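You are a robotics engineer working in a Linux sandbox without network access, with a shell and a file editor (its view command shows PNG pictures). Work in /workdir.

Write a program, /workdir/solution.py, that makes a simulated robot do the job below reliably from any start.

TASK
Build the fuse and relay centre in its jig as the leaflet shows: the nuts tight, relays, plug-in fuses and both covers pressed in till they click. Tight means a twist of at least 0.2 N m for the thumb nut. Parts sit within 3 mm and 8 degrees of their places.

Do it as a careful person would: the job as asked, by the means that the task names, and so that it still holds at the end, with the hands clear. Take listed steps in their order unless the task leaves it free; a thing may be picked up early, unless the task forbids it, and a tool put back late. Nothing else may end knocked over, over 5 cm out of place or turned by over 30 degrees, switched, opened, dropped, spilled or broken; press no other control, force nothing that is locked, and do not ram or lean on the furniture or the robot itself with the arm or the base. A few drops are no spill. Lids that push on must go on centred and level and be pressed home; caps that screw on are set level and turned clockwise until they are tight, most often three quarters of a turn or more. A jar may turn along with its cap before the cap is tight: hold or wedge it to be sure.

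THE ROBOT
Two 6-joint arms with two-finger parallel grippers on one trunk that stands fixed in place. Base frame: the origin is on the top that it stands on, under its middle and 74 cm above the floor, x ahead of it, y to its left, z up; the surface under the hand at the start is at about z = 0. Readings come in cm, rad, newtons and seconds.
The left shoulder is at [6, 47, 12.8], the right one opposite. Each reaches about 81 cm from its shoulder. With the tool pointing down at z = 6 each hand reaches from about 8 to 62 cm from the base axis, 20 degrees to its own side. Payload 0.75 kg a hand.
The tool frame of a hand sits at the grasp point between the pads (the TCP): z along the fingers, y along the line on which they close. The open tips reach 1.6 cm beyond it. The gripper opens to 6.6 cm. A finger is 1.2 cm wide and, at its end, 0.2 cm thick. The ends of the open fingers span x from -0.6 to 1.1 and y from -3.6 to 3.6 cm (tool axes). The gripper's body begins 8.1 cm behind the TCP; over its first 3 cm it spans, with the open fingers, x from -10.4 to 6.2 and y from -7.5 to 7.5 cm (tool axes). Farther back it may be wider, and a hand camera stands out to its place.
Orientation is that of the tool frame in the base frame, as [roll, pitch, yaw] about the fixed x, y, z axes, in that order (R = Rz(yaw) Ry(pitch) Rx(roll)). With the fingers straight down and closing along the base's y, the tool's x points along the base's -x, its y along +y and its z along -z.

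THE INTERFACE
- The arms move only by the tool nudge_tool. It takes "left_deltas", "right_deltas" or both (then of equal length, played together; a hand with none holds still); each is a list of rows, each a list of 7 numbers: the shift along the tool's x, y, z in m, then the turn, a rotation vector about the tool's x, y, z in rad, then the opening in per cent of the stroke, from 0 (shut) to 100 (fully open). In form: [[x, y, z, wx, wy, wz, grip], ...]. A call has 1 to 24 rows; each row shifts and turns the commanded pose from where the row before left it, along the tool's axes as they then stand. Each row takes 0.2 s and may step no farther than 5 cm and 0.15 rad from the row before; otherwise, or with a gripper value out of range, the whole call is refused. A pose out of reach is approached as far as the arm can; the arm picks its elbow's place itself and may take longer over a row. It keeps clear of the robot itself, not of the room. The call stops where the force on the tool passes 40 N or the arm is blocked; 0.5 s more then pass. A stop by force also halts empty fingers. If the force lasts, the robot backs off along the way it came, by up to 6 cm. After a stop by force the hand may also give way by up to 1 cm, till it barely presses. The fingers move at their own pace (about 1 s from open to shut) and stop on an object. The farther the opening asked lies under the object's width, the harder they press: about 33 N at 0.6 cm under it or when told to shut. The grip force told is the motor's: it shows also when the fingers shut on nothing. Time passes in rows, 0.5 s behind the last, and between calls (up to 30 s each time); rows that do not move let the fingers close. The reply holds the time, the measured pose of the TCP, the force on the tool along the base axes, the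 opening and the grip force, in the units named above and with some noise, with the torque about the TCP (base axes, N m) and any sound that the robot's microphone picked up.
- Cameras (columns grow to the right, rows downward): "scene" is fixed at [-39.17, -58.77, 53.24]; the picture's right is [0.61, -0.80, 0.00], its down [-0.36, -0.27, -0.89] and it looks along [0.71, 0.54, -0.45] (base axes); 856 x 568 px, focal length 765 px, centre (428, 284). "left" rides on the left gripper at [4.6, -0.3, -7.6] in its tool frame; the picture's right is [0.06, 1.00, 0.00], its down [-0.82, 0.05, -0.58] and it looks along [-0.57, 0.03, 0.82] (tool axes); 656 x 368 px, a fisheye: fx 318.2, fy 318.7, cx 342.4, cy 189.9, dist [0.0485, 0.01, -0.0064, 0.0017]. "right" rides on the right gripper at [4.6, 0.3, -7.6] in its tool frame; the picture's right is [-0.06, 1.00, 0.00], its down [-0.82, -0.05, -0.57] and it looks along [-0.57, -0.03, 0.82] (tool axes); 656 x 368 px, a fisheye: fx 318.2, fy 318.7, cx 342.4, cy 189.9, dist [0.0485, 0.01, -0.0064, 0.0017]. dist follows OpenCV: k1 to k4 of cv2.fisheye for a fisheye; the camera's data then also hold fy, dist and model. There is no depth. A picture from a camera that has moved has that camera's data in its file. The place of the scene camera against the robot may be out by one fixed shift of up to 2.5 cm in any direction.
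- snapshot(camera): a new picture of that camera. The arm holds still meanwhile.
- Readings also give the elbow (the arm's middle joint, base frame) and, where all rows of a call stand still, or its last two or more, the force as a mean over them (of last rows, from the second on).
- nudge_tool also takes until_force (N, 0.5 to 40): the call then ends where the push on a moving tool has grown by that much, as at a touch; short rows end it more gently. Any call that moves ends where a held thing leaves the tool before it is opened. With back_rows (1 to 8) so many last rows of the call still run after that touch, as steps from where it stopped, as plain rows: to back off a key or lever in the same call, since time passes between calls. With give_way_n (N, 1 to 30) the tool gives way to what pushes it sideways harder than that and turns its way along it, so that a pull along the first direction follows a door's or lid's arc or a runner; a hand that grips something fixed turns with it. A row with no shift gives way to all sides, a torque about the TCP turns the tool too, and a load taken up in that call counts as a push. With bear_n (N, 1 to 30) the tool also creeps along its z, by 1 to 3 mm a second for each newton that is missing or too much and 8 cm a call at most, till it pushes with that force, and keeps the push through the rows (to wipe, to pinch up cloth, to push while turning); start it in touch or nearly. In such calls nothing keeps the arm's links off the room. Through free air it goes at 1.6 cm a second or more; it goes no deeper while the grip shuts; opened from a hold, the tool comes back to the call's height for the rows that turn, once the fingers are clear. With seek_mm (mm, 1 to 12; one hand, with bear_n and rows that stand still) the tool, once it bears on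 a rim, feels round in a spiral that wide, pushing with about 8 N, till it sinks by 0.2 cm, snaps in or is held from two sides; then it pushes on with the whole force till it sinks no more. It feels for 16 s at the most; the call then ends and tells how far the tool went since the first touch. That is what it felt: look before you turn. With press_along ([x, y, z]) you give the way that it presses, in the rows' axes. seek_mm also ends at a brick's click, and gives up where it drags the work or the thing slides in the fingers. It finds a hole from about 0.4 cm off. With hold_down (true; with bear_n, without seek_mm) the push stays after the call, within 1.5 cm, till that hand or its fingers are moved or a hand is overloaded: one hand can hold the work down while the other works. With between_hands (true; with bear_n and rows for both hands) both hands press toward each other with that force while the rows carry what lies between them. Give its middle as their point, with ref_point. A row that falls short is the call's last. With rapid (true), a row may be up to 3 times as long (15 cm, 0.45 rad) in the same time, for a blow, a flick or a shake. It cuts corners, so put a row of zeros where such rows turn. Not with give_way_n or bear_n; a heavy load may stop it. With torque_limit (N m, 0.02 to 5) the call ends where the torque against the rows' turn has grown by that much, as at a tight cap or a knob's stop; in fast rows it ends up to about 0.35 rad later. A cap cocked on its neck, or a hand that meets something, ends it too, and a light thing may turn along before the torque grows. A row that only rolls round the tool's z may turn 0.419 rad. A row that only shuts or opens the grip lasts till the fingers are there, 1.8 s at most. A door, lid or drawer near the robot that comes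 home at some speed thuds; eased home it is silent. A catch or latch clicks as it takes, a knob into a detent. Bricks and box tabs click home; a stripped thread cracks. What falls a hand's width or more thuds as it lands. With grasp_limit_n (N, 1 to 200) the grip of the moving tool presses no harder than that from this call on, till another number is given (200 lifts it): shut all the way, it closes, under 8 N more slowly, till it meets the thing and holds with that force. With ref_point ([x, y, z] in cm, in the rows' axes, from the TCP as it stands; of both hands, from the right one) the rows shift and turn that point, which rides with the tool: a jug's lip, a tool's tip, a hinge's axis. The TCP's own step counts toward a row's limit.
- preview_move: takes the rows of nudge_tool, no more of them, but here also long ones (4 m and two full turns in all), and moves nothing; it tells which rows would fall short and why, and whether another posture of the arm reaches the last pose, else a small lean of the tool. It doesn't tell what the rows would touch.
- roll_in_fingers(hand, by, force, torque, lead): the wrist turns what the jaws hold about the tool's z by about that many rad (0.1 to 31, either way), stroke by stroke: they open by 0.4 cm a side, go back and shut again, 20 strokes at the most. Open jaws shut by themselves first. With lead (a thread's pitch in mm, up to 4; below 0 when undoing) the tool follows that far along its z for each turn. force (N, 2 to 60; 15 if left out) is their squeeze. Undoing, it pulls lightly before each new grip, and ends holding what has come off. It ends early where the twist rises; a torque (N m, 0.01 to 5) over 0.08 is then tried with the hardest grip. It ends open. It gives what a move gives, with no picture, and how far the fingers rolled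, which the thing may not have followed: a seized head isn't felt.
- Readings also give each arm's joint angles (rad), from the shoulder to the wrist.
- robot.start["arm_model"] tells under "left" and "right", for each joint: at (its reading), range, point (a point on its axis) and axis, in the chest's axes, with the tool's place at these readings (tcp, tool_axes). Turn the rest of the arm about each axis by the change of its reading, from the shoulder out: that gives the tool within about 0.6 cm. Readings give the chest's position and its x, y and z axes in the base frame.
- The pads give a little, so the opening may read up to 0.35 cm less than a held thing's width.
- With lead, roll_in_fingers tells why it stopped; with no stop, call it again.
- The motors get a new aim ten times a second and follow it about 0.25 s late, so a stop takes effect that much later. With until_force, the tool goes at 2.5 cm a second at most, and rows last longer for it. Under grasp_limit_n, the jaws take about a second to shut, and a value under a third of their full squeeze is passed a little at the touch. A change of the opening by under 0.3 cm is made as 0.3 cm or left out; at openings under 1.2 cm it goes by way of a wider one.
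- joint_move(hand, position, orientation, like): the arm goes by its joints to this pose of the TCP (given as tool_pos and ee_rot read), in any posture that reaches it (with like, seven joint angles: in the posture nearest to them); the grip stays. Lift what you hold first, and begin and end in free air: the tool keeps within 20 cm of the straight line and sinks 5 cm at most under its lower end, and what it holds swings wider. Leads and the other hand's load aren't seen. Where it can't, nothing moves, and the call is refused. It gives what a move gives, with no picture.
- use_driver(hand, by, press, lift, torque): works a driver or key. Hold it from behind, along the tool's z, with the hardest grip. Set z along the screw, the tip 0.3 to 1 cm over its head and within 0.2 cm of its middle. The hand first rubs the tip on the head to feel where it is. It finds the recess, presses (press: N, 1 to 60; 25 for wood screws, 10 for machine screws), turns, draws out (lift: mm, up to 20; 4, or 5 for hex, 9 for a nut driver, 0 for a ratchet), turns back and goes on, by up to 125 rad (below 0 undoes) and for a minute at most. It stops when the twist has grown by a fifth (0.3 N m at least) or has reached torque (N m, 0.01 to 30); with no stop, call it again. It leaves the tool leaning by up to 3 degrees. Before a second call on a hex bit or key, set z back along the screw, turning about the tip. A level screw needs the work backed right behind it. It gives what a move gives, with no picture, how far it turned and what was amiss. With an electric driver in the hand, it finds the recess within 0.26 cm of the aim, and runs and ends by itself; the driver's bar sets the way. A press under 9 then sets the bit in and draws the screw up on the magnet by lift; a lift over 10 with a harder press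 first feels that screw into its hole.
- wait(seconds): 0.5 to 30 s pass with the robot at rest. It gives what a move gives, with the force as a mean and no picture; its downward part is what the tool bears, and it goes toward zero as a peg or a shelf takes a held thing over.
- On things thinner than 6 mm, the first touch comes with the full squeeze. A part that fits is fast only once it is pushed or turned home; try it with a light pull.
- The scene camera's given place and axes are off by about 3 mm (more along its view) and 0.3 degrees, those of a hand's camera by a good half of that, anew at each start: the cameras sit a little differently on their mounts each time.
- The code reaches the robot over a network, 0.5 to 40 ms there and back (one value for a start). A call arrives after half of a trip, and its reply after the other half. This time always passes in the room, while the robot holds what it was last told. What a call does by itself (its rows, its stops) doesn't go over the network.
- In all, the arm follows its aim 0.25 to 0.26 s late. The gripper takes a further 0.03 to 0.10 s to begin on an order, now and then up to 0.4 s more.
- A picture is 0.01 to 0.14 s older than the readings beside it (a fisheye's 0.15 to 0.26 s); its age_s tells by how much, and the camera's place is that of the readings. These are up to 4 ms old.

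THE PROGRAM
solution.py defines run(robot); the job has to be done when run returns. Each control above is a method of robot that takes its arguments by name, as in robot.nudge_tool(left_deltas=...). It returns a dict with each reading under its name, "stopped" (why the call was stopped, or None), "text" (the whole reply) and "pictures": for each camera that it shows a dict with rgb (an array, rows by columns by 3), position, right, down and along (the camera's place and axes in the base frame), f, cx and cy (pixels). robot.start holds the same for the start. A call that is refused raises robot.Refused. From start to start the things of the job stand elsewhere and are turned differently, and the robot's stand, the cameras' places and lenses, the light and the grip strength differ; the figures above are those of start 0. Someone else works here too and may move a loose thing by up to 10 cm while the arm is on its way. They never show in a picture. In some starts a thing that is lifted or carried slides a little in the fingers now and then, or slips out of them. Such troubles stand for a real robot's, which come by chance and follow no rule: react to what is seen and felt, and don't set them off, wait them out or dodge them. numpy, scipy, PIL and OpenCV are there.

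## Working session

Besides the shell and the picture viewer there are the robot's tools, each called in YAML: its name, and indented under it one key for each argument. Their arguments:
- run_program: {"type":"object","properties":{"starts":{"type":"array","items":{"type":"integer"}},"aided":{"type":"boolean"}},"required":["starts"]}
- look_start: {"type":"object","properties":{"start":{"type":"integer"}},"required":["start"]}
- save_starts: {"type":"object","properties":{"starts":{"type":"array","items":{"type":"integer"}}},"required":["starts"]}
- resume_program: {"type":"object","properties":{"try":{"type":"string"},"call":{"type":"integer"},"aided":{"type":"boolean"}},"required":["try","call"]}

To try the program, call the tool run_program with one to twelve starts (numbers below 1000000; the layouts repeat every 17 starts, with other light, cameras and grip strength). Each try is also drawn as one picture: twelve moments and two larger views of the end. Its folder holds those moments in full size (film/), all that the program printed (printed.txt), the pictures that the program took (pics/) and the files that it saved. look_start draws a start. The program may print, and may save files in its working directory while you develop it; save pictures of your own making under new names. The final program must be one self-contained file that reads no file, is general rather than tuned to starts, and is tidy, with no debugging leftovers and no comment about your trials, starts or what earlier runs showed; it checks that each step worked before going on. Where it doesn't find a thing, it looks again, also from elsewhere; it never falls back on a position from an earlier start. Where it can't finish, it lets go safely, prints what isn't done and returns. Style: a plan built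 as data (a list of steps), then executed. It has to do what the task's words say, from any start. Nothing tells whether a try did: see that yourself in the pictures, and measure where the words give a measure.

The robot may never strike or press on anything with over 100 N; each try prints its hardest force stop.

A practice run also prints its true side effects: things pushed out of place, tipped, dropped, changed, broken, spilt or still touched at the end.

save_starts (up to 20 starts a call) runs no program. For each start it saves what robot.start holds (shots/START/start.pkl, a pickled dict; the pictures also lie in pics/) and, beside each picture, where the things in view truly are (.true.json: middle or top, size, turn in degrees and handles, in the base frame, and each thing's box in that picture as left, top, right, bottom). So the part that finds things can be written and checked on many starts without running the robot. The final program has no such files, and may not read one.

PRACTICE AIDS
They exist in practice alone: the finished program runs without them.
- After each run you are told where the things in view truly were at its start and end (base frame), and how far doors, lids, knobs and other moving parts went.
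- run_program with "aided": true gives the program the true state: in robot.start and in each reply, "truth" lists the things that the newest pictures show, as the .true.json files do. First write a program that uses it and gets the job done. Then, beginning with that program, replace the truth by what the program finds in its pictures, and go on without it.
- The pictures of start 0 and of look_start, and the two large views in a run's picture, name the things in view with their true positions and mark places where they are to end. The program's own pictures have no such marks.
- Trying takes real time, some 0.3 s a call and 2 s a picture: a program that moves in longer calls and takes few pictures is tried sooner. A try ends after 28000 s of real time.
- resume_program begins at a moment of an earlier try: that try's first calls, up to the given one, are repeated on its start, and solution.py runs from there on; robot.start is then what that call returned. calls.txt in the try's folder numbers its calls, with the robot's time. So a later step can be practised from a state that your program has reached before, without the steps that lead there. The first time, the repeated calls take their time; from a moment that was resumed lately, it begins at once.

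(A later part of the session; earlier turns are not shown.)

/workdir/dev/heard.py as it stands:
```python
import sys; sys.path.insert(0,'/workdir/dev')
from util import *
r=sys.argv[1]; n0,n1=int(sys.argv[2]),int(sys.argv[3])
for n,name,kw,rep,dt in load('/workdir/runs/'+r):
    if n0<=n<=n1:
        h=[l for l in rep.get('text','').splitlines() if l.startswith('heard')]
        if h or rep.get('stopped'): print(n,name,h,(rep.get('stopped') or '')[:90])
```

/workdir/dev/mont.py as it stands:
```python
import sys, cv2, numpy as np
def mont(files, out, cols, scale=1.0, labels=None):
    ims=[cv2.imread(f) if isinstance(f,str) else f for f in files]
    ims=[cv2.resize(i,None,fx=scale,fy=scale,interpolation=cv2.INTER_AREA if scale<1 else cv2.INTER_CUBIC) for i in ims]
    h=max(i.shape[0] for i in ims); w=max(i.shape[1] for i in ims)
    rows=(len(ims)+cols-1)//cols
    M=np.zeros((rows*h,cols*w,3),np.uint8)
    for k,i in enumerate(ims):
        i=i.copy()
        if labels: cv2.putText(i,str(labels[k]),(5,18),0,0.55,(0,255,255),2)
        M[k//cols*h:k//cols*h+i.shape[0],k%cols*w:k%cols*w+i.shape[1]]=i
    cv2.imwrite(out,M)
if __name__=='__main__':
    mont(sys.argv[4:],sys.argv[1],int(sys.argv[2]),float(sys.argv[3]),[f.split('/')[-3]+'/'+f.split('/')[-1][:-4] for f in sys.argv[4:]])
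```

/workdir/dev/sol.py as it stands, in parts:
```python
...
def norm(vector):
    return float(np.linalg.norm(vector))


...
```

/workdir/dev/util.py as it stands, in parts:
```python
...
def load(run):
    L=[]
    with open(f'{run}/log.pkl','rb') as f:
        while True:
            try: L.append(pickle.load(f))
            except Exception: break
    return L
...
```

run_program:
  starts: [30,24,25,21,32,34,18,22,23,26,27,33]
  aided: true

```text
start 30: the program ran to its end; ended at 1950 s after 1521 calls; force stops 0; side effects: none; picture: runs/043_start30/film.png
truly, at the start (base frame, cm): copper busbar middle [19.1, 6.0, 0.7], turned 76.0 degrees; strip fuse middle [13.2, 13.4, 0.9], turned 172.0 degrees; strip fuse middle [60.1, 22.6, 0.7], turned 81.0 degrees; power relay middle [23.3, -38.0, 2.7], turned 0.0 degrees; power relay middle [26.8, -50.2, 1.3], turned 26.0 degrees; micro relay middle [14.6, -14.6, 0.8], turned -91.0 degrees; micro relay middle [8.2, -22.4, 0.8], turned 179.0 degrees; plug-in fuse middle [29.1, -56.1, 0.5], turned 77.0 degrees; plug-in fuse middle [13.3, -35.8, 0.5], turned -163.0 degrees; plug-in fuse middle [39.7, -7.3, 0.7], turned -12.0 degrees; plug-in fuse middle [41.6, -20.0, 0.5], turned 76.0 degrees; plug-in fuse middle [38.0, -26.3, 0.5], turned -119.0 degrees; plug-in fuse middle [30.6, -27.8, 0.5], turned 114.0 degrees; thumb nut middle [37.5, 16.0, 1.1], turned -9.0 degrees; thumb nut middle [42.6, 5.3, 1.1], turned -179.0 degrees; thumb nut middle [11.8, -7.3, 1.1], turned -119.0 degrees
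truly, at the end (base frame, cm): copper busbar middle [30.6, 4.3, 4.7], turned 90.0 degrees; strip fuse middle [33.2, 1.6, 4.6], turned -90.0 degrees; strip fuse middle [28.0, 1.6, 4.6], turned 90.0 degrees; power relay middle [33.1, -6.7, 3.7], turned 90.0 degrees; power relay middle [28.0, -6.7, 3.7], turned -90.0 degrees; micro relay middle [28.0, -10.9, 3.7], turned -90.0 degrees; micro relay middle [33.2, -10.9, 3.7], turned -90.0 degrees; plug-in fuse middle [27.9, -16.6, 3.4], turned -90.0 degrees; plug-in fuse middle [33.1, -14.0, 3.4], turned -90.0 degrees; plug-in fuse middle [33.1, -19.2, 3.4], turned -90.0 degrees; plug-in fuse middle [27.9, -14.0, 3.4], turned -90.0 degrees; plug-in fuse middle [33.1, -16.6, 3.4], turned -90.0 degrees; plug-in fuse middle [27.9, -19.2, 3.5], turned -90.0 degrees; thumb nut middle [33.2, 4.2, 5.5], turned -65.0 degrees; thumb nut middle [28.0, -0.9, 5.5], turned 64.0 degrees; thumb nut middle [33.2, -0.9, 5.5], turned -54.0 degrees
END troubles 0 t=1950 calls=1521 cpu=87 real=2643

start 24: the program ran to its end; ended at 2237 s after 1714 calls; force stops 2, the hardest at 45 N; side effects: none; picture: runs/043_start24/film.png
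truly, at the start (base frame, cm): copper busbar middle [34.5, 35.4, 1.8], turned 1.0 degrees; strip fuse middle [41.7, 12.6, 0.7], turned -15.0 degrees; strip fuse middle [17.9, 6.3, 0.7], turned 76.0 degrees; power relay middle [21.6, -14.8, 1.8], turned 165.0 degrees; power relay middle [28.3, -53.4, 1.3], turned 44.0 degrees; micro relay middle [3.2, -26.9, 0.8], turned 145.0 degrees; micro relay middle [13.7, -15.4, 0.8], turned 86.0 degrees; plug-in fuse middle [15.1, -30.2, 0.5], turned 74.0 degrees; plug-in fuse middle [19.1, -22.8, 0.5], turned 174.0 degrees; plug-in fuse middle [17.0, -39.4, 0.5], turned -91.0 degrees; plug-in fuse middle [8.5, -14.7, 0.5], turned -42.0 degrees; plug-in fuse middle [47.2, -34.5, 0.5], turned -155.0 degrees; plug-in fuse middle [64.7, -32.4, 0.5], turned 92.0 degrees; thumb nut middle [9.7, 33.4, 1.1], turned 8.0 degrees; thumb nut middle [14.5, 23.8, 1.1], turned 116.0 degrees; thumb nut middle [44.9, 35.0, 1.9], turned -173.0 degrees
truly, at the end (base frame, cm): copper busbar middle [30.5, 4.2, 4.7], turned -90.0 degrees; strip fuse middle [33.0, 1.7, 4.6], turned -90.0 degrees; strip fuse middle [27.8, 1.6, 4.6], turned 90.0 degrees; power relay middle [27.9, -6.7, 3.7], turned -90.0 degrees; power relay middle [33.1, -6.8, 3.7], turned -90.0 degrees; micro relay middle [33.1, -11.0, 3.7], turned -90.0 degrees; micro relay middle [27.9, -10.9, 3.7], turned -90.0 degrees; plug-in fuse middle [33.1, -14.1, 3.4], turned -90.0 degrees; plug-in fuse middle [27.8, -16.6, 3.4], turned -90.0 degrees; plug-in fuse middle [27.9, -14.0, 3.5], turned -90.0 degrees; plug-in fuse middle [33.1, -19.3, 3.4], turned -90.0 degrees; plug-in fuse middle [33.1, -16.7, 3.4], turned -90.0 degrees; plug-in fuse middle [27.9, -19.2, 3.4], turned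 -90.0 degrees; thumb nut middle [33.1, 4.2, 5.5], turned -63.0 degrees; thumb nut middle [27.9, 4.2, 5.5], turned -59.0 degrees; thumb nut middle [27.9, -0.9, 5.5], turned -15.0 degrees
END troubles 3 t=2237 calls=1714 cpu=99 real=3069

start 25: the program ran to its end; ended at 2060 s after 1592 calls; force stops 2, the hardest at 42 N; side effects: none; picture: runs/043_start25/film.png
truly, at the start (base frame, cm): copper busbar middle [21.3, 16.8, 0.7], turned -104.0 degrees; strip fuse middle [17.7, 8.1, 0.7], turned -68.0 degrees; strip fuse middle [50.2, 23.9, 0.7], turned 3.0 degrees; power relay middle [10.3, -5.0, 1.3], turned -138.0 degrees; power relay middle [16.6, -17.3, 1.3], turned -175.0 degrees; micro relay middle [11.1, -34.8, 0.8], turned 60.0 degrees; micro relay middle [17.2, -1.5, 0.8], turned 114.0 degrees; plug-in fuse middle [7.3, -29.0, 0.5], turned -171.0 degrees; plug-in fuse middle [31.8, -47.1, 0.5], turned -178.0 degrees; plug-in fuse middle [64.4, -29.3, 0.5], turned 52.0 degrees; plug-in fuse middle [43.1, -17.3, 0.5], turned -66.0 degrees; plug-in fuse middle [25.6, -47.1, 0.5], turned 42.0 degrees; plug-in fuse middle [46.0, -5.1, 0.5], turned 137.0 degrees; thumb nut middle [16.7, 38.8, 1.1], turned 89.0 degrees; thumb nut middle [41.0, 23.2, 1.9], turned -96.0 degrees; thumb nut middle [12.1, 26.5, 1.1], turned 92.0 degrees
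truly, at the end (base frame, cm): copper busbar middle [30.5, 9.1, 4.7], turned -90.0 degrees; strip fuse middle [33.1, 6.6, 4.6], turned -90.0 degrees; strip fuse middle [27.8, 6.6, 4.6], turned 90.0 degrees; power relay middle [27.9, -1.8, 3.7], turned -90.0 degrees; power relay middle [33.1, -1.8, 3.8], turned -90.0 degrees; micro relay middle [33.0, -6.0, 3.7], turned -90.0 degrees; micro relay middle [27.8, -6.0, 3.7], turned -90.0 degrees; plug-in fuse middle [33.0, -9.1, 3.4], turned -90.0 degrees; plug-in fuse middle [27.9, -11.7, 3.5], turned -90.0 degrees; plug-in fuse middle [33.0, -14.3, 3.4], turned -90.0 degrees; plug-in fuse middle [27.8, -9.1, 3.4], turned -90.0 degrees; plug-in fuse middle [33.0, -11.7, 3.4], turned -90.0 degrees; plug-in fuse middle [27.8, -14.3, 3.5], turned -90.0 degrees; thumb nut middle [33.1, 9.2, 5.5], turned -47.0 degrees; thumb nut middle [33.1, 4.1, 5.5], turned 94.0 degrees; thumb nut middle [27.9, 9.2, 5.5], turned 21.0 degrees
END troubles 2 t=2060 calls=1592 cpu=84 real=2767

start 21: the program ran to its end; ended at 2232 s after 1729 calls; force stops 1, the hardest at 40 N; side effects: none; picture: runs/043_start21/film.png
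truly, at the start (base frame, cm): copper busbar middle [20.2, 40.6, 0.7], turned -109.0 degrees; strip fuse middle [45.9, 33.9, 0.7], turned -149.0 degrees; strip fuse middle [13.7, 31.0, 0.7], turned 172.0 degrees; power relay middle [40.8, -16.8, 1.3], turned -68.0 degrees; power relay middle [20.1, -17.8, 1.3], turned 66.0 degrees; micro relay middle [19.4, -22.2, 0.8], turned 168.0 degrees; micro relay middle [14.5, 0.5, 0.8], turned 50.0 degrees; plug-in fuse middle [26.9, -54.7, 0.5], turned -27.0 degrees; plug-in fuse middle [8.6, -16.1, 0.5], turned -175.0 degrees; plug-in fuse middle [20.6, -9.8, 0.5], turned -125.0 degrees; plug-in fuse middle [15.9, -27.3, 0.5], turned -106.0 degrees; plug-in fuse middle [14.5, -36.4, 0.5], turned -83.0 degrees; plug-in fuse middle [27.7, -27.8, 0.5], turned -151.0 degrees; thumb nut middle [55.5, 18.2, 1.1], turned -11.0 degrees; thumb nut middle [21.8, 29.3, 1.9], turned -166.0 degrees; thumb nut middle [15.9, 8.4, 1.1], turned 163.0 degrees
truly, at the end (base frame, cm): copper busbar middle [30.5, 4.1, 4.7], turned 89.0 degrees; strip fuse middle [33.0, 1.5, 4.6], turned 90.0 degrees; strip fuse middle [27.9, 1.6, 4.6], turned 90.0 degrees; power relay middle [27.9, -6.8, 3.7], turned -90.0 degrees; power relay middle [33.1, -6.8, 3.7], turned -90.0 degrees; micro relay middle [33.1, -11.0, 3.7], turned -90.0 degrees; micro relay middle [27.9, -11.0, 3.7], turned -90.0 degrees; plug-in fuse middle [33.1, -14.1, 3.4], turned -90.0 degrees; plug-in fuse middle [27.9, -16.7, 3.4], turned -90.0 degrees; plug-in fuse middle [33.1, -19.3, 3.4], turned -90.0 degrees; plug-in fuse middle [27.9, -14.1, 3.4], turned -90.0 degrees; plug-in fuse middle [33.1, -16.7, 3.4], turned -90.0 degrees; plug-in fuse middle [27.9, -19.3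, 3.4], turned -90.0 degrees; thumb nut middle [33.1, -1.0, 5.5], turned 84.0 degrees; thumb nut middle [33.1, 4.1, 5.5], turned -3.0 degrees; thumb nut middle [27.9, 4.1, 5.5], turned -12.0 degrees
END troubles 1 t=2232 calls=1729 cpu=104 real=3141

start 32: the program ran to its end; ended at 2053 s after 1560 calls; force stops 3, the hardest at 40 N; side effects: none; picture: runs/043_start32/film.png
truly, at the start (base frame, cm): copper busbar middle [44.1, 15.8, 0.7], turned -175.0 degrees; strip fuse middle [18.7, 39.9, 0.7], turned -82.0 degrees; strip fuse middle [43.1, 38.2, 1.5], turned 103.0 degrees; power relay middle [16.3, -14.8, 1.3], turned 60.0 degrees; power relay middle [10.7, -15.9, 1.3], turned -74.0 degrees; micro relay middle [14.1, -35.2, 0.8], turned 129.0 degrees; micro relay middle [33.0, -44.2, 0.8], turned 43.0 degrees; plug-in fuse middle [27.4, -51.0, 0.5], turned -31.0 degrees; plug-in fuse middle [42.1, -15.9, 0.5], turned 160.0 degrees; plug-in fuse middle [21.5, -0.6, 0.9], turned -180.0 degrees; plug-in fuse middle [41.7, -48.2, 0.5], turned 6.0 degrees; plug-in fuse middle [15.0, -22.3, 0.5], turned -2.0 degrees; plug-in fuse middle [40.0, -3.2, 0.5], turned -169.0 degrees; thumb nut middle [13.4, 3.1, 1.1], turned -53.0 degrees; thumb nut middle [44.3, 26.3, 1.3], turned -95.0 degrees; thumb nut middle [13.7, 15.1, 1.1], turned 72.0 degrees
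truly, at the end (base frame, cm): copper busbar middle [30.5, 9.1, 4.7], turned -90.0 degrees; strip fuse middle [33.1, 6.6, 4.6], turned 90.0 degrees; strip fuse middle [27.9, 6.7, 4.6], turned -90.0 degrees; power relay middle [27.9, -1.7, 3.7], turned -90.0 degrees; power relay middle [33.1, -1.8, 3.7], turned -90.0 degrees; micro relay middle [33.1, -6.0, 3.7], turned -90.0 degrees; micro relay middle [27.9, -5.9, 3.7], turned -90.0 degrees; plug-in fuse middle [33.1, -9.1, 3.4], turned -90.0 degrees; plug-in fuse middle [27.9, -11.6, 3.4], turned -90.0 degrees; plug-in fuse middle [33.1, -14.3, 3.4], turned -90.0 degrees; plug-in fuse middle [27.9, -9.0, 3.5], turned -90.0 degrees; plug-in fuse middle [33.1, -11.7, 3.4], turned -90.0 degrees; plug-in fuse middle [27.9, -14.2, 3.4], turned -90.0 degrees; thumb nut middle [27.9, 4.1, 5.5], turned 126.0 degrees; thumb nut middle [33.1, 4.1, 5.5], turned -114.0 degrees; thumb nut middle [28.0, 9.2, 5.5], turned -76.0 degrees
END troubles 0 t=2053 calls=1560 cpu=93 real=2708

start 34: the program ran to its end; ended at 2084 s after 1615 calls; force stops 2, the hardest at 45 N; side effects: none; picture: runs/043_start34/film.png
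truly, at the start (base frame, cm): copper busbar middle [37.4, 42.6, 2.0], turned -53.0 degrees; strip fuse middle [18.1, 18.9, 0.7], turned -57.0 degrees; strip fuse middle [43.0, 19.3, 0.7], turned 100.0 degrees; power relay middle [40.2, -13.2, 1.5], turned 21.0 degrees; power relay middle [17.6, -14.7, 1.3], turned -61.0 degrees; micro relay middle [20.9, -5.7, 0.8], turned -111.0 degrees; micro relay middle [9.3, -3.5, 0.8], turned 91.0 degrees; plug-in fuse middle [44.0, -12.0, 0.5], turned 33.0 degrees; plug-in fuse middle [42.6, 6.3, 0.5], turned 58.0 degrees; plug-in fuse middle [40.8, 0.0, 0.5], turned -20.0 degrees; plug-in fuse middle [15.9, -5.3, 0.5], turned -105.0 degrees; plug-in fuse middle [4.8, -21.7, 0.5], turned -119.0 degrees; plug-in fuse middle [35.1, -18.1, 0.5], turned -27.0 degrees; thumb nut middle [41.4, 31.9, 1.9], turned 162.0 degrees; thumb nut middle [33.9, 48.7, 1.1], turned -123.0 degrees; thumb nut middle [9.7, 25.7, 1.1], turned -129.0 degrees
truly, at the end (base frame, cm): copper busbar middle [30.4, 14.1, 4.7], turned -90.0 degrees; strip fuse middle [33.0, 11.6, 4.6], turned -89.0 degrees; strip fuse middle [27.9, 11.6, 4.6], turned 90.0 degrees; power relay middle [27.9, 3.2, 3.7], turned -90.0 degrees; power relay middle [33.1, 3.2, 3.7], turned -90.0 degrees; micro relay middle [27.9, -1.0, 3.7], turned -90.0 degrees; micro relay middle [33.1, -1.0, 3.7], turned -90.0 degrees; plug-in fuse middle [33.1, -4.1, 3.4], turned -90.0 degrees; plug-in fuse middle [27.9, -6.7, 3.4], turned -90.0 degrees; plug-in fuse middle [33.1, -9.3, 3.4], turned -90.0 degrees; plug-in fuse middle [27.9, -4.1, 3.4], turned -90.0 degrees; plug-in fuse middle [33.1, -6.7, 3.4], turned -90.0 degrees; plug-in fuse middle [27.9, -9.3, 3.4], turned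 -90.0 degrees; thumb nut middle [33.1, 9.1, 5.5], turned -22.0 degrees; thumb nut middle [27.9, 14.2, 5.5], turned 66.0 degrees; thumb nut middle [33.1, 14.2, 5.5], turned 13.0 degrees
END troubles 1 t=2084 calls=1615 cpu=107 real=2974

start 18: the program ran to its end; ended at 2014 s after 1537 calls; force stops 1, the hardest at 40 N; side effects: none; picture: runs/043_start18/film.png
truly, at the start (base frame, cm): copper busbar middle [21.3, 14.4, 1.3], turned -25.0 degrees; strip fuse middle [20.1, 32.0, 1.5], turned 87.0 degrees; strip fuse middle [31.4, 40.5, 0.7], turned -51.0 degrees; power relay middle [30.5, -25.2, 1.8], turned -77.0 degrees; power relay middle [42.7, -16.9, 1.3], turned -19.0 degrees; micro relay middle [11.8, -12.4, 0.8], turned 44.0 degrees; micro relay middle [39.5, -6.5, 1.1], turned 0.0 degrees; plug-in fuse middle [8.2, -28.0, 0.5], turned 48.0 degrees; plug-in fuse middle [38.0, -24.7, 1.0], turned -90.0 degrees; plug-in fuse middle [16.2, -28.1, 0.5], turned 51.0 degrees; plug-in fuse middle [42.3, -49.8, 0.5], turned 106.0 degrees; plug-in fuse middle [32.6, -50.6, 0.5], turned 15.0 degrees; plug-in fuse middle [11.6, -18.4, 0.5], turned 174.0 degrees; thumb nut middle [19.3, 0.0, 1.1], turned 174.0 degrees; thumb nut middle [36.8, 13.3, 1.2], turned 142.0 degrees; thumb nut middle [42.4, 9.0, 1.1], turned 37.0 degrees
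truly, at the end (base frame, cm): copper busbar middle [30.5, 4.2, 4.7], turned -90.0 degrees; strip fuse middle [33.0, 1.6, 4.6], turned 90.0 degrees; strip fuse middle [27.9, 1.7, 4.6], turned -90.0 degrees; power relay middle [33.1, -6.8, 3.7], turned -90.0 degrees; power relay middle [27.9, -6.8, 3.7], turned -90.0 degrees; micro relay middle [33.1, -11.0, 3.7], turned -90.0 degrees; micro relay middle [27.9, -11.0, 3.7], turned -90.0 degrees; plug-in fuse middle [33.1, -14.1, 3.5], turned -90.0 degrees; plug-in fuse middle [27.9, -16.7, 3.4], turned -90.0 degrees; plug-in fuse middle [27.9, -14.1, 3.5], turned -90.0 degrees; plug-in fuse middle [33.1, -19.3, 3.4], turned -90.0 degrees; plug-in fuse middle [33.1, -16.7, 3.5], turned 90.0 degrees; plug-in fuse middle [27.9, -19.3, 3.5], turned -90.0 degrees; thumb nut middle [27.9, 4.2, 5.5], turned 106.0 degrees; thumb nut middle [33.1, 4.2, 5.5], turned -153.0 degrees; thumb nut middle [33.1, -0.9, 5.5], turned -50.0 degrees
END troubles 1 t=2014 calls=1537 cpu=94 real=2670

start 22: the program ran to its end; ended at 2048 s after 1573 calls; force stops 0; side effects: none; picture: runs/043_start22/film.png
truly, at the start (base frame, cm): copper busbar middle [48.2, 30.6, 0.7], turned 135.0 degrees; strip fuse middle [25.6, 26.5, 1.7], turned -23.0 degrees; strip fuse middle [16.7, 19.6, 0.7], turned -3.0 degrees; power relay middle [14.4, 8.5, 1.3], turned -39.0 degrees; power relay middle [23.5, -39.7, 1.3], turned 144.0 degrees; micro relay middle [16.9, 0.5, 0.8], turned -72.0 degrees; micro relay middle [43.9, 8.0, 0.8], turned 28.0 degrees; plug-in fuse middle [12.3, -7.7, 0.5], turned -65.0 degrees; plug-in fuse middle [15.6, -25.4, 0.5], turned 105.0 degrees; plug-in fuse middle [46.9, -39.8,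 0.5], turned -68.0 degrees; plug-in fuse middle [20.6, -15.3, 0.5], turned -45.0 degrees; plug-in fuse middle [43.7, -9.5, 0.5], turned 63.0 degrees; plug-in fuse middle [39.3, -2.3, 1.0], turned 0.0 degrees; thumb nut middle [36.8, 55.2, 1.1], turned 180.0 degrees; thumb nut middle [20.1, 50.7, 1.1], turned 113.0 degrees; thumb nut middle [11.6, 30.1, 1.1], turned -75.0 degrees
truly, at the end (base frame, cm): copper busbar middle [30.5, 14.2, 4.7], turned -90.0 degrees; strip fuse middle [33.1, 11.6, 4.6], turned -90.0 degrees; strip fuse middle [27.9, 11.6, 4.6], turned -90.0 degrees; power relay middle [27.9, 3.2, 3.7], turned -90.0 degrees; power relay middle [33.1, 3.2, 3.7], turned -90.0 degrees; micro relay middle [33.1, -1.0, 3.7], turned -90.0 degrees; micro relay middle [27.9, -1.0, 3.7], turned -90.0 degrees; plug-in fuse middle [27.8, -6.7, 3.4], turned -90.0 degrees; plug-in fuse middle [33.1, -4.1, 3.4], turned -90.0 degrees; plug-in fuse middle [33.0, -9.3, 3.4], turned -90.0 degrees; plug-in fuse middle [27.9, -4.1, 3.4], turned -90.0 degrees; plug-in fuse middle [33.1, -6.7, 3.4], turned -90.0 degrees; plug-in fuse middle [27.9, -9.3, 3.4], turned -90.0 degrees; thumb nut middle [27.9, 9.1, 5.5], turned -21.0 degrees; thumb nut middle [33.1, 14.2, 5.5], turned -49.0 degrees; thumb nut middle [27.9, 14.2, 5.5], turned 135.0 degrees
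END troubles 1 t=2048 calls=1573 cpu=82 real=2718

start 23: the program ran to its end; ended at 2180 s after 1711 calls; force stops 1, the hardest at 40 N; side effects: none; picture: runs/043_start23/film.png
truly, at the start (base frame, cm): copper busbar middle [41.4, 12.2, 1.2], turned -170.0 degrees; strip fuse middle [39.3, 21.0, 1.6], turned 153.0 degrees; strip fuse middle [28.8, 34.9, 1.0], turned 172.0 degrees; power relay middle [2.5, -25.8, 1.3], turned -81.0 degrees; power relay middle [43.0, -50.8, 1.3], turned -76.0 degrees; micro relay middle [45.1, -23.4, 0.8], turned -55.0 degrees; micro relay middle [43.4, -5.6, 0.8], turned 96.0 degrees; plug-in fuse middle [17.7, -8.9, 0.5], turned 135.0 degrees; plug-in fuse middle [36.8, -27.4, 0.5], turned -173.0 degrees; plug-in fuse middle [23.1, -25.0, 0.9], turned -90.0 degrees; plug-in fuse middle [29.0, -25.1, 1.0], turned -90.0 degrees; plug-in fuse middle [34.8, -52.8, 0.5], turned 162.0 degrees; plug-in fuse middle [59.7, -50.6, 0.5], turned 130.0 degrees; thumb nut middle [18.3, 1.4, 1.1], turned 48.0 degrees; thumb nut middle [32.2, 26.7, 1.9], turned 86.0 degrees; thumb nut middle [9.6, -0.2, 1.1], turned -66.0 degrees
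truly, at the end (base frame, cm): copper busbar middle [30.6, 4.1, 4.7], turned 90.0 degrees; strip fuse middle [33.1, 1.6, 4.6], turned 90.0 degrees; strip fuse middle [28.0, 1.7, 4.6], turned 90.0 degrees; power relay middle [33.2, -6.8, 3.7], turned -90.0 degrees; power relay middle [28.0, -6.8, 3.7], turned -90.0 degrees; micro relay middle [33.2, -11.0, 3.7], turned -90.0 degrees; micro relay middle [27.9, -11.0, 3.7], turned -90.0 degrees; plug-in fuse middle [27.9, -16.7, 3.4], turned -90.0 degrees; plug-in fuse middle [33.2, -14.1, 3.4], turned -90.0 degrees; plug-in fuse middle [27.9, -14.1, 3.4], turned -90.0 degrees; plug-in fuse middle [33.2, -19.3, 3.4], turned -90.0 degrees; plug-in fuse middle [33.1, -16.7, 3.4], turned -90.0 degrees; plug-in fuse middle [28.0, -19.3, 3.4], turned -90.0 degrees; thumb nut middle [33.2, -0.9, 5.5], turned -106.0 degrees; thumb nut middle [28.0, 4.2, 5.5], turned -10.0 degrees; thumb nut middle [28.0, -0.9, 5.5], turned 148.0 degrees
END troubles 4 t=2180 calls=1711 cpu=91 real=2946

start 26: the program ran to its end; ended at 2058 s after 1554 calls; force stops 3, the hardest at 46 N; side effects: none; picture: runs/043_start26/film.png
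truly, at the start (base frame, cm): copper busbar middle [24.9, 23.2, 1.5], turned 13.0 degrees; strip fuse middle [25.4, 47.8, 0.7], turned -130.0 degrees; strip fuse middle [34.2, 26.5, 1.6], turned 147.0 degrees; power relay middle [21.0, -7.2, 1.7], turned 157.0 degrees; power relay middle [43.8, -37.9, 1.3], turned 168.0 degrees; micro relay middle [39.7, -9.4, 1.0], turned -48.0 degrees; micro relay middle [32.2, -17.4, 0.8], turned -174.0 degrees; plug-in fuse middle [23.0, -13.9, 1.3], turned -143.0 degrees; plug-in fuse middle [46.2, -24.6, 0.5], turned -24.0 degrees; plug-in fuse middle [39.1, -18.0, 0.5], turned 89.0 degrees; plug-in fuse middle [13.1, -7.0, 0.5], turned 162.0 degrees; plug-in fuse middle [13.8, -13.6, 0.5], turned -85.0 degrees; plug-in fuse middle [21.5, 0.4, 0.7], turned -145.0 degrees; thumb nut middle [12.2, 30.6, 1.1], turned 104.0 degrees; thumb nut middle [16.6, 25.4, 1.1], turned -40.0 degrees; thumb nut middle [17.9, 8.5, 1.1], turned 147.0 degrees
truly, at the end (base frame, cm): copper busbar middle [30.5, 14.2, 4.7], turned -90.0 degrees; strip fuse middle [33.1, 11.7, 4.6], turned 90.0 degrees; strip fuse middle [27.9, 11.7, 4.6], turned 90.0 degrees; power relay middle [27.9, 3.3, 3.7], turned -90.0 degrees; power relay middle [33.2, 3.3, 3.7], turned -90.0 degrees; micro relay middle [28.0, -0.9, 3.7], turned -90.0 degrees; micro relay middle [33.1, -0.9, 3.7], turned -90.0 degrees; plug-in fuse middle [33.1, -4.0, 3.4], turned -90.0 degrees; plug-in fuse middle [27.9, -6.6, 3.5], turned -90.0 degrees; plug-in fuse middle [33.2, -9.2, 3.4], turned -90.0 degrees; plug-in fuse middle [28.0, -4.0, 3.4], turned -90.0 degrees; plug-in fuse middle [33.1, -6.6, 3.4], turned -90.0 degrees; plug-in fuse middle [28.0, -9.2, 3.4], turned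 -90.0 degrees; thumb nut middle [33.2, 14.2, 5.5], turned -59.0 degrees; thumb nut middle [28.0, 14.2, 5.5], turned 137.0 degrees; thumb nut middle [28.0, 9.1, 5.5], turned -26.0 degrees
END troubles 1 t=2058 calls=1554 cpu=93 real=2832

start 27: the program ran to its end; ended at 2056 s after 1575 calls; force stops 0; side effects: none; picture: runs/043_start27/film.png
truly, at the start (base frame, cm): copper busbar middle [15.3, 26.6, 0.7], turned -67.0 degrees; strip fuse middle [13.8, 0.8, 0.7], turned 92.0 degrees; strip fuse middle [18.6, 12.0, 0.7], turned -117.0 degrees; power relay middle [9.1, -21.4, 1.3], turned -176.0 degrees; power relay middle [61.1, -19.2, 1.3], turned 57.0 degrees; micro relay middle [38.4, -48.2, 0.8], turned -7.0 degrees; micro relay middle [45.7, 2.2, 0.8], turned -134.0 degrees; plug-in fuse middle [24.4, -50.1, 0.5], turned -106.0 degrees; plug-in fuse middle [16.2, -16.0, 0.5], turned -134.0 degrees; plug-in fuse middle [9.2, -8.4, 0.5], turned -113.0 degrees; plug-in fuse middle [31.4, -46.4, 0.5], turned -3.0 degrees; plug-in fuse middle [44.8, -10.9, 0.5], turned 23.0 degrees; plug-in fuse middle [18.5, -8.7, 0.5], turned -175.0 degrees; thumb nut middle [26.9, 18.3, 1.9], turned -177.0 degrees; thumb nut middle [9.4, 11.7, 1.1], turned -11.0 degrees; thumb nut middle [18.1, 42.5, 1.1], turned -73.0 degrees
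truly, at the end (base frame, cm): copper busbar middle [30.5, 9.2, 4.7], turned -90.0 degrees; strip fuse middle [33.1, 6.5, 4.6], turned 90.0 degrees; strip fuse middle [27.9, 6.5, 4.6], turned -91.0 degrees; power relay middle [33.1, -1.8, 3.7], turned -90.0 degrees; power relay middle [27.9, -1.8, 3.7], turned -90.0 degrees; micro relay middle [33.1, -6.0, 3.7], turned -90.0 degrees; micro relay middle [27.9, -6.0, 3.7], turned -90.0 degrees; plug-in fuse middle [33.1, -9.1, 3.4], turned -90.0 degrees; plug-in fuse middle [27.9, -11.7, 3.4], turned -90.0 degrees; plug-in fuse middle [33.0, -14.3, 3.4], turned -90.0 degrees; plug-in fuse middle [27.9, -9.1, 3.4], turned -90.0 degrees; plug-in fuse middle [33.1, -11.7, 3.4], turned -90.0 degrees; plug-in fuse middle [27.9, -14.3, 3.5], turned -90.0 degrees; thumb nut middle [27.9, 9.1, 5.5], turned 99.0 degrees; thumb nut middle [33.1, 4.0, 5.5], turned -83.0 degrees; thumb nut middle [33.1, 9.1, 5.5], turned 106.0 degrees
END troubles 0 t=2056 calls=1575 cpu=93 real=2754

start 33: the program ran to its end; ended at 2419 s after 1832 calls; force stops 3, the hardest at 40 N; side effects: none; picture: runs/043_start33/film.png
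truly, at the start (base frame, cm): copper busbar middle [17.6, 33.6, 0.7], turned -18.0 degrees; strip fuse middle [40.3, 22.1, 0.7], turned 97.0 degrees; strip fuse middle [39.8, 33.9, 1.5], turned -37.0 degrees; power relay middle [42.5, 0.1, 1.3], turned 178.0 degrees; power relay middle [30.4, -35.0, 1.3], turned -163.0 degrees; micro relay middle [16.7, 16.6, 0.8], turned -141.0 degrees; micro relay middle [14.6, 6.8, 0.8], turned -134.0 degrees; plug-in fuse middle [19.6, -11.3, 0.5], turned 143.0 degrees; plug-in fuse middle [11.9, -21.1, 0.5], turned 122.0 degrees; plug-in fuse middle [27.6, -10.7, 0.5], turned 163.0 degrees; plug-in fuse middle [20.5, 4.9, 0.5], turned 52.0 degrees; plug-in fuse middle [13.5, -29.3, 0.5], turned -165.0 degrees; plug-in fuse middle [17.2, -5.3, 0.5], turned 14.0 degrees; thumb nut middle [21.2, 54.3, 1.1], turned -118.0 degrees; thumb nut middle [45.1, 22.5, 1.1], turned 21.0 degrees; thumb nut middle [44.0, 5.6, 1.1], turned 5.0 degrees
truly, at the end (base frame, cm): copper busbar middle [30.4, 19.2, 4.7], turned -90.0 degrees; strip fuse middle [33.0, 16.6, 4.6], turned 90.0 degrees; strip fuse middle [27.9, 16.5, 4.6], turned -90.0 degrees; power relay middle [27.9, 8.2, 3.7], turned -90.0 degrees; power relay middle [33.1, 8.2, 3.7], turned -90.0 degrees; micro relay middle [27.9, 4.0, 3.7], turned -90.0 degrees; micro relay middle [33.1, 4.0, 3.7], turned -90.0 degrees; plug-in fuse middle [27.9, -1.7, 3.4], turned -90.0 degrees; plug-in fuse middle [33.1, 0.9, 3.4], turned -90.0 degrees; plug-in fuse middle [27.9, 0.9, 3.4], turned -90.0 degrees; plug-in fuse middle [33.1, -4.3, 3.4], turned -90.0 degrees; plug-in fuse middle [33.1, -1.7, 3.5], turned -90.0 degrees; plug-in fuse middle [27.9, -4.3, 3.4], turned -90.0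 degrees; thumb nut middle [33.1, 19.2, 5.5], turned 85.0 degrees; thumb nut middle [33.1, 14.1, 5.5], turned -80.0 degrees; thumb nut middle [27.9, 14.1, 5.5], turned -104.0 degrees
END troubles 4 t=2419 calls=1832 cpu=111 real=3096
```

```bash
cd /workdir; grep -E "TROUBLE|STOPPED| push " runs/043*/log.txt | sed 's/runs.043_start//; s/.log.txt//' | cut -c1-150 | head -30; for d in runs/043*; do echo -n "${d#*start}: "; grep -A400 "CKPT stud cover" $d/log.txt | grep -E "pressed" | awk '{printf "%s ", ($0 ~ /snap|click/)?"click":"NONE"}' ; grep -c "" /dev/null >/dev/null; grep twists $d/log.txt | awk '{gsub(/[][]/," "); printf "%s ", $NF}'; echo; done
```

```text
18:1139   TROUBLE 40 A fuse, far row stopped in row 20 (right hand): the held thing left the tool; the commanded pose is now the measured one
21: 116   push busbar [ 3.8 -1.4  0. ]
21:1212   push 40 A fuse [1.  1.7 0. ]
21:1376   push 30 A fuse [-3.8 -1.4  0. ]
21:1647   TROUBLE socket cover stopped in row 4 (right hand): the held thing left the tool; the commanded pose is now the measured one
22: 359   TROUBLE thumb nut 1, far row the nut is not tight
23: 493   TROUBLE thumb nut 2, far row something is in the way
23: 582   TROUBLE thumb nut 2, far row stopped in row 1 (left hand): the held thing left the tool; the commanded pose is now the measured one
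23: 603   TROUBLE thumb nut 2, far row the nut is not on its stud
23:1026   push 20 A fuse [1.9 0.7 0. ]
23:1105   TROUBLE 20 A fuse, far row something is in the way
24: 299   TROUBLE thumb nut 1, far row something is in the way
24: 397   TROUBLE thumb nut 1, far row stopped in row 8 (left hand): the held thing left the tool; the commanded pose is now the measured one
24: 887   TROUBLE micro relay, far row no free way
24:1182   push 30 A fuse [-0.7  3.9  0. ]
24:1203   push 30 A fuse [-0.3  2.   0. ]
24:1507   push 60 A fuse [-1.9 -0.7  0. ]
25: 826   push micro relay [3.5 6.1 0. ]
25: 925   TROUBLE micro relay, far row it did not click
25:1332   TROUBLE 30 A fuse, far row something is in the way
26: 703   TROUBLE power relay, far row it did not click
27: 242   push thumb nut [ 3.8 -1.4  0. ]
30: 950   push 20 A fuse [0.7 3.9 0. ]
32: 790   push micro relay [1.  1.7 0. ]
33: 829   TROUBLE power relay, far row it does not go in
33: 984   TROUBLE power relay, near row it did not click
33:1090   TROUBLE micro relay, far row something is in the way
33:1172   TROUBLE micro relay, near row something is in the way
34: 676   TROUBLE power relay, far row it did not click
34: 777   push micro relay [ 0.3 -2.   0. ]
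18: click click 0.22 0.36 0.39 0.43 
21: click click 0.37 0.41 0.38 0.45 
22: click click 0.25 0.4 0.43 0.43 0.41 
23: click click 0.46 0.5 0.42 0.46 
24: click click 0.37 0.46 0.45 0.37 
25: click click 0.29 0.41 0.09 0.38 
26: click click 0.52 0.39 0.23 0.39 
27: click click 0.39 0.39 0.37 0.43 
30: click click 0.37 0.36 0.38 0.44 
32: click click 0.37 0.42 0.28 0.4 
33: click click 0.35 0.38 0.38 0.4 
34: click click 0.39 0.37 0.25 0.4 
```

```bash
cd /workdir; for s in 18 22 25 26 32 34; do grep -E " stop |twists" runs/043_start$s/log.txt | sed -E 's/stopped in row ([0-9]+).*/r\1/' | cut -c1-110 | awk -v s=$s '/ stop /{st=$0; next} {n=split($0,a," "); if(n>5) print s, st, "|", $0; st=""}' | tr -s ' ' | cut -c1-190; done | head -16; python3 dev/heard.py 043_start25 280 700 2>/dev/null | head -8
```

```text
18 352 stop 8 [ 0.57 0.09 -0.13] [-2.3 1.8 2.7] [ 0.38 0.07 -0.35] r6 | 360 twists [0.15 0.24 0.32 0.14 0.23 0.25 0.4 0.22]
18 556 stop 8 [ 0.06 0.12 -0.22] [-1. 1.7 0.4] [ 0.15 0.03 -0.19] r7 | 561 twists [0.23 0.26 0.32 0.36 0.39]
22 348 stop 8 [ 0.62 0.14 -0.18] [-4.5 2. 4.9] [ 0.14 0.11 -0.29] r6 | 356 twists [0.19 0.26 0.07 0.11 0.24 0.19 0.18 0.25]
22 376 stop 0 [ 0.09 0.13 -0.13] [-3. 3.2 0.2] [-0.05 0.07 -0.22] r3 | 382 twists [0.23 0.26 0.3 0.33 0.37 0.4 ]
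22 469 stop 8 [ 0.09 0.08 -0.06] [-0.2 1.5 0.2] [ 0.01 -0.03 -0.33] r7 | 473 twists [0.27 0.34 0.4 0.43]
22 560 stop 8 [ 0.08 0.13 -0.19] [-2.2 3.9 0.9] [-0.3 -0.06 -0.19] r6 | 566 twists [0.2 0.31 0.34 0.33 0.4 0.43]
25 345 stop 8 [ 0.05 0.06 -0.08] [-0.5 -0.2 3.1] [-0.12 0.03 -0.23] r6 | 353 twists [0.23 0.25 0.33 0.34 0.33 0.32 0.39 0.29]
25 440 stop 8 [ 0.09 0.07 -0.12] [-1. 1.8 -0.5] [-0.16 0. -0.28] r7 | 444 twists [0.3 0.31 0.35 0.41]
25 531 stop 8 [ 0.18 -0.46 -0.1 ] [-4.9 10.1 9. ] [ 0.03 0.09 -0.23] r9 | 539 twists [0.22 0.23 0.34 0.09 0.09 0.13 0. 0.09]
25 651 stop 8 [ 0.31 -0.1 -0.2 ] [-2.6 2.8 5. ] [ 0.04 0.08 -0.41] r7 | 656 twists [0.22 0.24 0.27 0.4 0.38]
26 323 stop 8 [ 0.22 0.03 -0.08] [-4.3 5.2 1.6] [ 0. 0. -0.46] r8 | 328 twists [0.24 0.27 0.31 0.42 0.52]
26 415 stop 8 [0.05 0.12 0.07] [ 2.6 -2.2 3.5] [ 0.27 0.07 -0.14] r6 | 420 twists [0.21 0.25 0.34 0.37 0.39]
26 536 stop 8 [ 0.64 -0.06 -0.1 ] [-8.7 8.1 5.1] [-0.07 -0.05 -0.12] r7 | 544 twists [0.26 0.32 0.19 0.25 0.25 0.39 0.27 0.23]
32 321 stop 8 [0. 0.06 0.13] [0.1 1.7 2.1] [ 0.01 -0.04 -0.22] r6 | 326 twists [0.25 0.33 0.34 0.37 0.37]
32 413 stop 8 [ 0.35 -0.11 -0.06] [-3.5 3.6 5.5] [-0.02 0. -0.32] r7 | 420 twists [0.32 0.34 0.36 0.15 0.34 0.33 0.42]
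32 533 stop 8 [ 0.55 -0.05 -0.09] [-4. 5.4 0.5] [-0.06 -0.05 -0.29] r6 | 541 twists [0.23 0.37 0.2 0.15 0.29 0.34 0.17 0.28]
345 nudge_tool [] stopped in row 6 (left hand): the torque grew by the amount asked; the commanded pose is n
440 nudge_tool [] stopped in row 7 (left hand): the torque grew by the amount asked; the commanded pose is n
531 nudge_tool [] stopped in row 9 (left hand): the torque grew by the amount asked; the commanded pose is n
651 nudge_tool [] stopped in row 7 (left hand): the torque grew by the amount asked; the commanded pose is n
```

```bash
cd /workdir; cat > dev/nut.py <<'E'
import sys,glob; sys.path.insert(0,'/workdir/dev')
from util import *
run=sorted(glob.glob(f'/workdir/runs/{sys.argv[1]}*'))[0]
for n,name,kw,rep,dt in load(run):
    if int(sys.argv[2])<=n<=int(sys.argv[3]) and 'left_tool_pos' in rep:
        p=np.array(rep['left_tool_pos']); T=[t for t in rep.get('truth') or [] if 'centre' in t and 'nut' in t['name']]
        t=min(T,key=lambda t:np.linalg.norm(np.array(t['centre'])-p),default=None)
        print(n,p,np.array(rep['left_ft_force']),rep['left_ft_torque'][2],'roll',rep['left_joint angles'][-1],'w',rep['left_grip_width'],t and (t['centre'],t['yaw']))
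E
python3 dev/nut.py 043_start25 528 541; echo; python3 dev/nut.py 043_start25 439 446; grep " stroke" runs/043_start25/log.txt | sed -n 17,24p | cut -c1-100
```

```text
528 [33.31  4.51  7.71] [-0.1 -0.8 -1.1] 0.04 roll -2.299 w 3.53 ([33.2, 4.1, 5.5], -130.0)
529 [33.34  4.53  7.76] [-3.   4.5 -2.8] 0.01 roll 2.288 w 3.53 ([33.2, 4.1, 5.5], -130.0)
530 [33.4   4.53  7.77] [ 1.2 -1.   0.3] -0.01 roll 2.302 w 2.44 ([33.1, 4.1, 5.5], -130.0)
531 [33.19  4.94  7.74] [-4.9 10.1  9. ] -0.23 roll -0.241 w 2.31 ([33.1, 4.0, 5.5], 94.0)
532 [33.17  4.98  7.74] [-4.2  7.4  9.5] 0.22 roll -0.253 w 2.24 ([33.1, 4.0, 5.5], 94.0)
533 [33.23  5.07  7.77] [-2.4  6.1  9. ] 0.23 roll -0.312 w 2.21 ([33.1, 4.0, 5.5], 93.0)
534 [33.24  5.11  7.76] [-4.5 10.3  9.5] 0.34 roll -0.363 w 2.18 ([33.1, 4.0, 5.5], 93.0)
535 [33.29  5.21  7.76] [-5.8 14.4  5.9] 0.09 roll -0.44 w 2.05 ([33.1, 4.0, 5.5], 93.0)
536 [33.36  5.27  7.76] [-5.8 12.1  5.4] 0.09 roll -0.497 w 1.98 ([33.1, 4.0, 5.5], 93.0)
537 [33.43  5.33  7.75] [-5.1 11.7  5.1] 0.13 roll -0.559 w 1.95 ([33.1, 4.0, 5.5], 93.0)
538 [33.5   5.39  7.76] [-7.9 18.5  0.2] 0.0 roll -0.625 w 1.82 ([33.1, 4.0, 5.5], 93.0)
539 [33.56  5.44  7.75] [-8.8 17.1  1.8] 0.09 roll -0.686 w 1.72 ([33.1, 4.0, 5.5], 93.0)
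540 [33.36  4.64  7.9 ] [-2.1  2.6 -0.4] -0.02 roll -0.695 w 3.53 ([33.1, 4.0, 5.5], 93.0)
541 [33.34  4.67  7.91] [-1.2  2.3 -2. ] 0.0 roll -0.698 w 3.53 ([33.1, 4.0, 5.5], 93.0)

439 [28.16  9.54  7.66] [ 0.5 -2.5 -1.3] -0.05 roll 2.297 w 2.48 ([27.9, 9.2, 5.5], 108.0)
440 [28.08  9.55  7.67] [-1.   1.8 -0.5] -0.28 roll 0.26 w 2.44 ([27.9, 9.2, 5.5], 26.0)
441 [28.06  9.56  7.69] [-2.1  3.5  0.3] 0.3 roll 0.248 w 2.44 ([27.9, 9.2, 5.5], 26.0)
442 [28.08  9.55  7.68] [ 0.4 -2.1 -0.2] 0.31 roll 0.183 w 2.44 ([27.9, 9.2, 5.5], 24.0)
443 [28.08  9.55  7.68] [ 0.7 -0.1  0.6] 0.35 roll 0.134 w 2.44 ([27.9, 9.2, 5.5], 23.0)
444 [28.09  9.55  7.68] [ 0.2 -0.6  0.5] 0.41 roll 0.075 w 2.44 ([27.9, 9.2, 5.5], 20.0)
445 [28.08  9.54  7.68] [ 0.9 -0.2  0.3] 0.04 roll 0.054 w 3.53 ([27.9, 9.2, 5.5], 20.0)
446 [28.08  9.53  7.68] [ 0.8  1.2 -1.6] 0.04 roll 0.052 w 3.53 ([27.9, 9.2, 5.5], 20.0)
 499    stroke 0 [0.2  0.06 0.16] [-2.8  2.1  0.1] 0.02 2.44
 503    stroke 1 [0.06 0.05 0.02] [-1.5  1.   0.2] 0.04 2.44
 507    stroke 2 [-0.01  0.05 -0.08] [ 3.3 -5.5  1.3] 0.04 2.48
 511    stroke 3 [ 0.01  0.03 -0.05] [ 2.5 -6.1 -1.1] 0.05 2.44
 515    stroke 4 [ 0.03  0.05 -0.02] [-2.2  2.   0.7] 0.0 2.48
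 519    stroke 5 [ 0.05  0.06 -0.09] [-1.2  0.6  0.4] 0.06 2.48
 523    stroke 6 [ 0.06  0.07 -0.06] [-0.2 -2.   1.1] 0.06 2.48
 527    stroke 7 [ 0.05  0.06 -0.07] [ 2.3 -5.1  0.1] 0.01 2.44
```

```bash
cd /workdir; grep -lE "crack" runs/04*/printed.txt runs/043*/log.txt 2>/dev/null | head -3; python3 dev/heard.py 043_start23 480 640 | cut -c1-150| head -6; awk '$1>=540 && $1<=640' runs/043_start23/log.txt | grep -vE " box |in hand" | cut -c1-135 | head -24; python3 dev/nut.py 043_start23 580 586
```

```text
582 nudge_tool [] stopped in row 1 (left hand): the held thing left the tool; the commanded pose is now the 
624 nudge_tool [] stopped in row 7 (left hand): the torque grew by the amount asked; the commanded pose is n
 540    entered [ 0.05  0.   -0.05] [-4.4  5.1  4. ]
 541    seated [ 0.05  0.02 -0.05] [ 4.9 -7.4 13.9]
 546    measure thumb nut 2, far row [0.02 0.   0.84] angle 0.7 score 0.89 seen 62
 555    at nut [-0.11  0.06 -0.7 ] [-5.5  8.5 -3.2] -0.02
 558    stroke 0 [ 0.1   0.15 -0.65] [ 0.9 -2.9  1.2] 0.07 2.44
 562    stroke 1 [ 0.15  0.17 -0.65] [-2.9  2.4 -0.5] 0.03 2.48
 566    stroke 2 [ 0.18  0.15 -0.53] [-0.8 -0.6  1.5] 0.02 2.48
 570    stroke 3 [ 0.11  0.15 -0.51] [-3.6  3.9 -0.3] 0.0 2.44
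 574    stroke 4 [ 0.13  0.15 -0.47] [ 0.8 -2.2 -0.3] 0.02 2.44
 578    stroke 5 [ 0.06  0.13 -0.58] [-0.8 -1.4  0. ] 0.05 2.44
 582    stop 6 [-0.04  0.18 -0.74] [ 0.2  0.4 -0.4] [0.06 0.02 0.02] stopped in row 1 (left hand): the held thing left the tool; the co
 582   TROUBLE thumb nut 2, far row stopped in row 1 (left hand): the held thing left the tool; the commanded pose is now the measured 
 588    measure thumb nut 2, far row [ 0.03 -0.08  0.09] angle 1.0 score 0.86 seen 61
 597    at nut [ 0.03 -0.06 -0.12] [-2.7  4.6 -1.7] -0.02
 600    stroke 0 [ 0.06  0.09 -0.39] [-1.9  1.3  1. ] 0.02 2.44
 603   TROUBLE thumb nut 2, far row the nut is not on its stud
 608    measure thumb nut 2, far row [ 0.02 -0.09  0.03] angle 0.9 score 0.86 seen 61
 617    at nut [-0.04 -0.08  0.28] [ 1.5 -1.5 -0.2] -0.02
 620    stroke 0 [ 0.13  0.09 -0.23] [-0.8  2.1 -0.2] 0.01 2.48
 624    stop 1 [ 0.11  0.09 -0.1 ] [-2.9  5.7  0.6] [-0.18  0.03 -0.18] stopped in row 7 (left hand): the torque grew by the amount ask
 630    twists [0.25 0.22 0.33 0.34 0.39 0.42]
 634 CKPT thumb nut 2, near row t=809 cpu=52 real=963
 640   examine thumb nut 2 [ 9.62 -0.41  1.57] up [0.03 0.02 1.  ] score 0.82 doubt 0.49 odd 0.00
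 640   move False left cost 0.18 tilts 15 15 width 2.6 [46.6 46.   2.4]
580 [33.1  -1.48  8.24] [-1.3  1.9 -0.9] -0.02 roll 2.286 w 3.54 ([33.1, -0.9, 5.7], 150.0)
581 [32.96 -1.57  8.25] [-1.3  1.5  0.4] 0.0 roll 2.297 w 2.44 ([33.2, -0.9, 5.7], 149.0)
582 [33.08 -1.54  8.38] [ 0.2  0.4 -0.4] 0.02 roll 2.009 w 1.63 ([33.2, -0.9, 5.7], 148.0)
583 [33.08 -1.54  8.38] [ 1.8 -2.6  0.8] 0.0 roll 2.004 w 1.63 ([33.2, -0.9, 5.7], 148.0)
584 [33.08 -1.55  8.39] [-0.1  0.  -1.6] 0.05 roll 2.004 w 1.63 ([33.2, -0.9, 5.7], 148.0)
585 [33.06 -1.63 11.84] [-1.4  1.7 -3.7] -0.02 roll 2.004 w 1.63 ([33.2, -0.9, 5.7], 148.0)
586 [33.07 -1.65 11.88] [  4.5 -10.5   0.6] 0.01 roll 2.004 w 6.6 ([33.2, -0.9, 5.7], 148.0)
```

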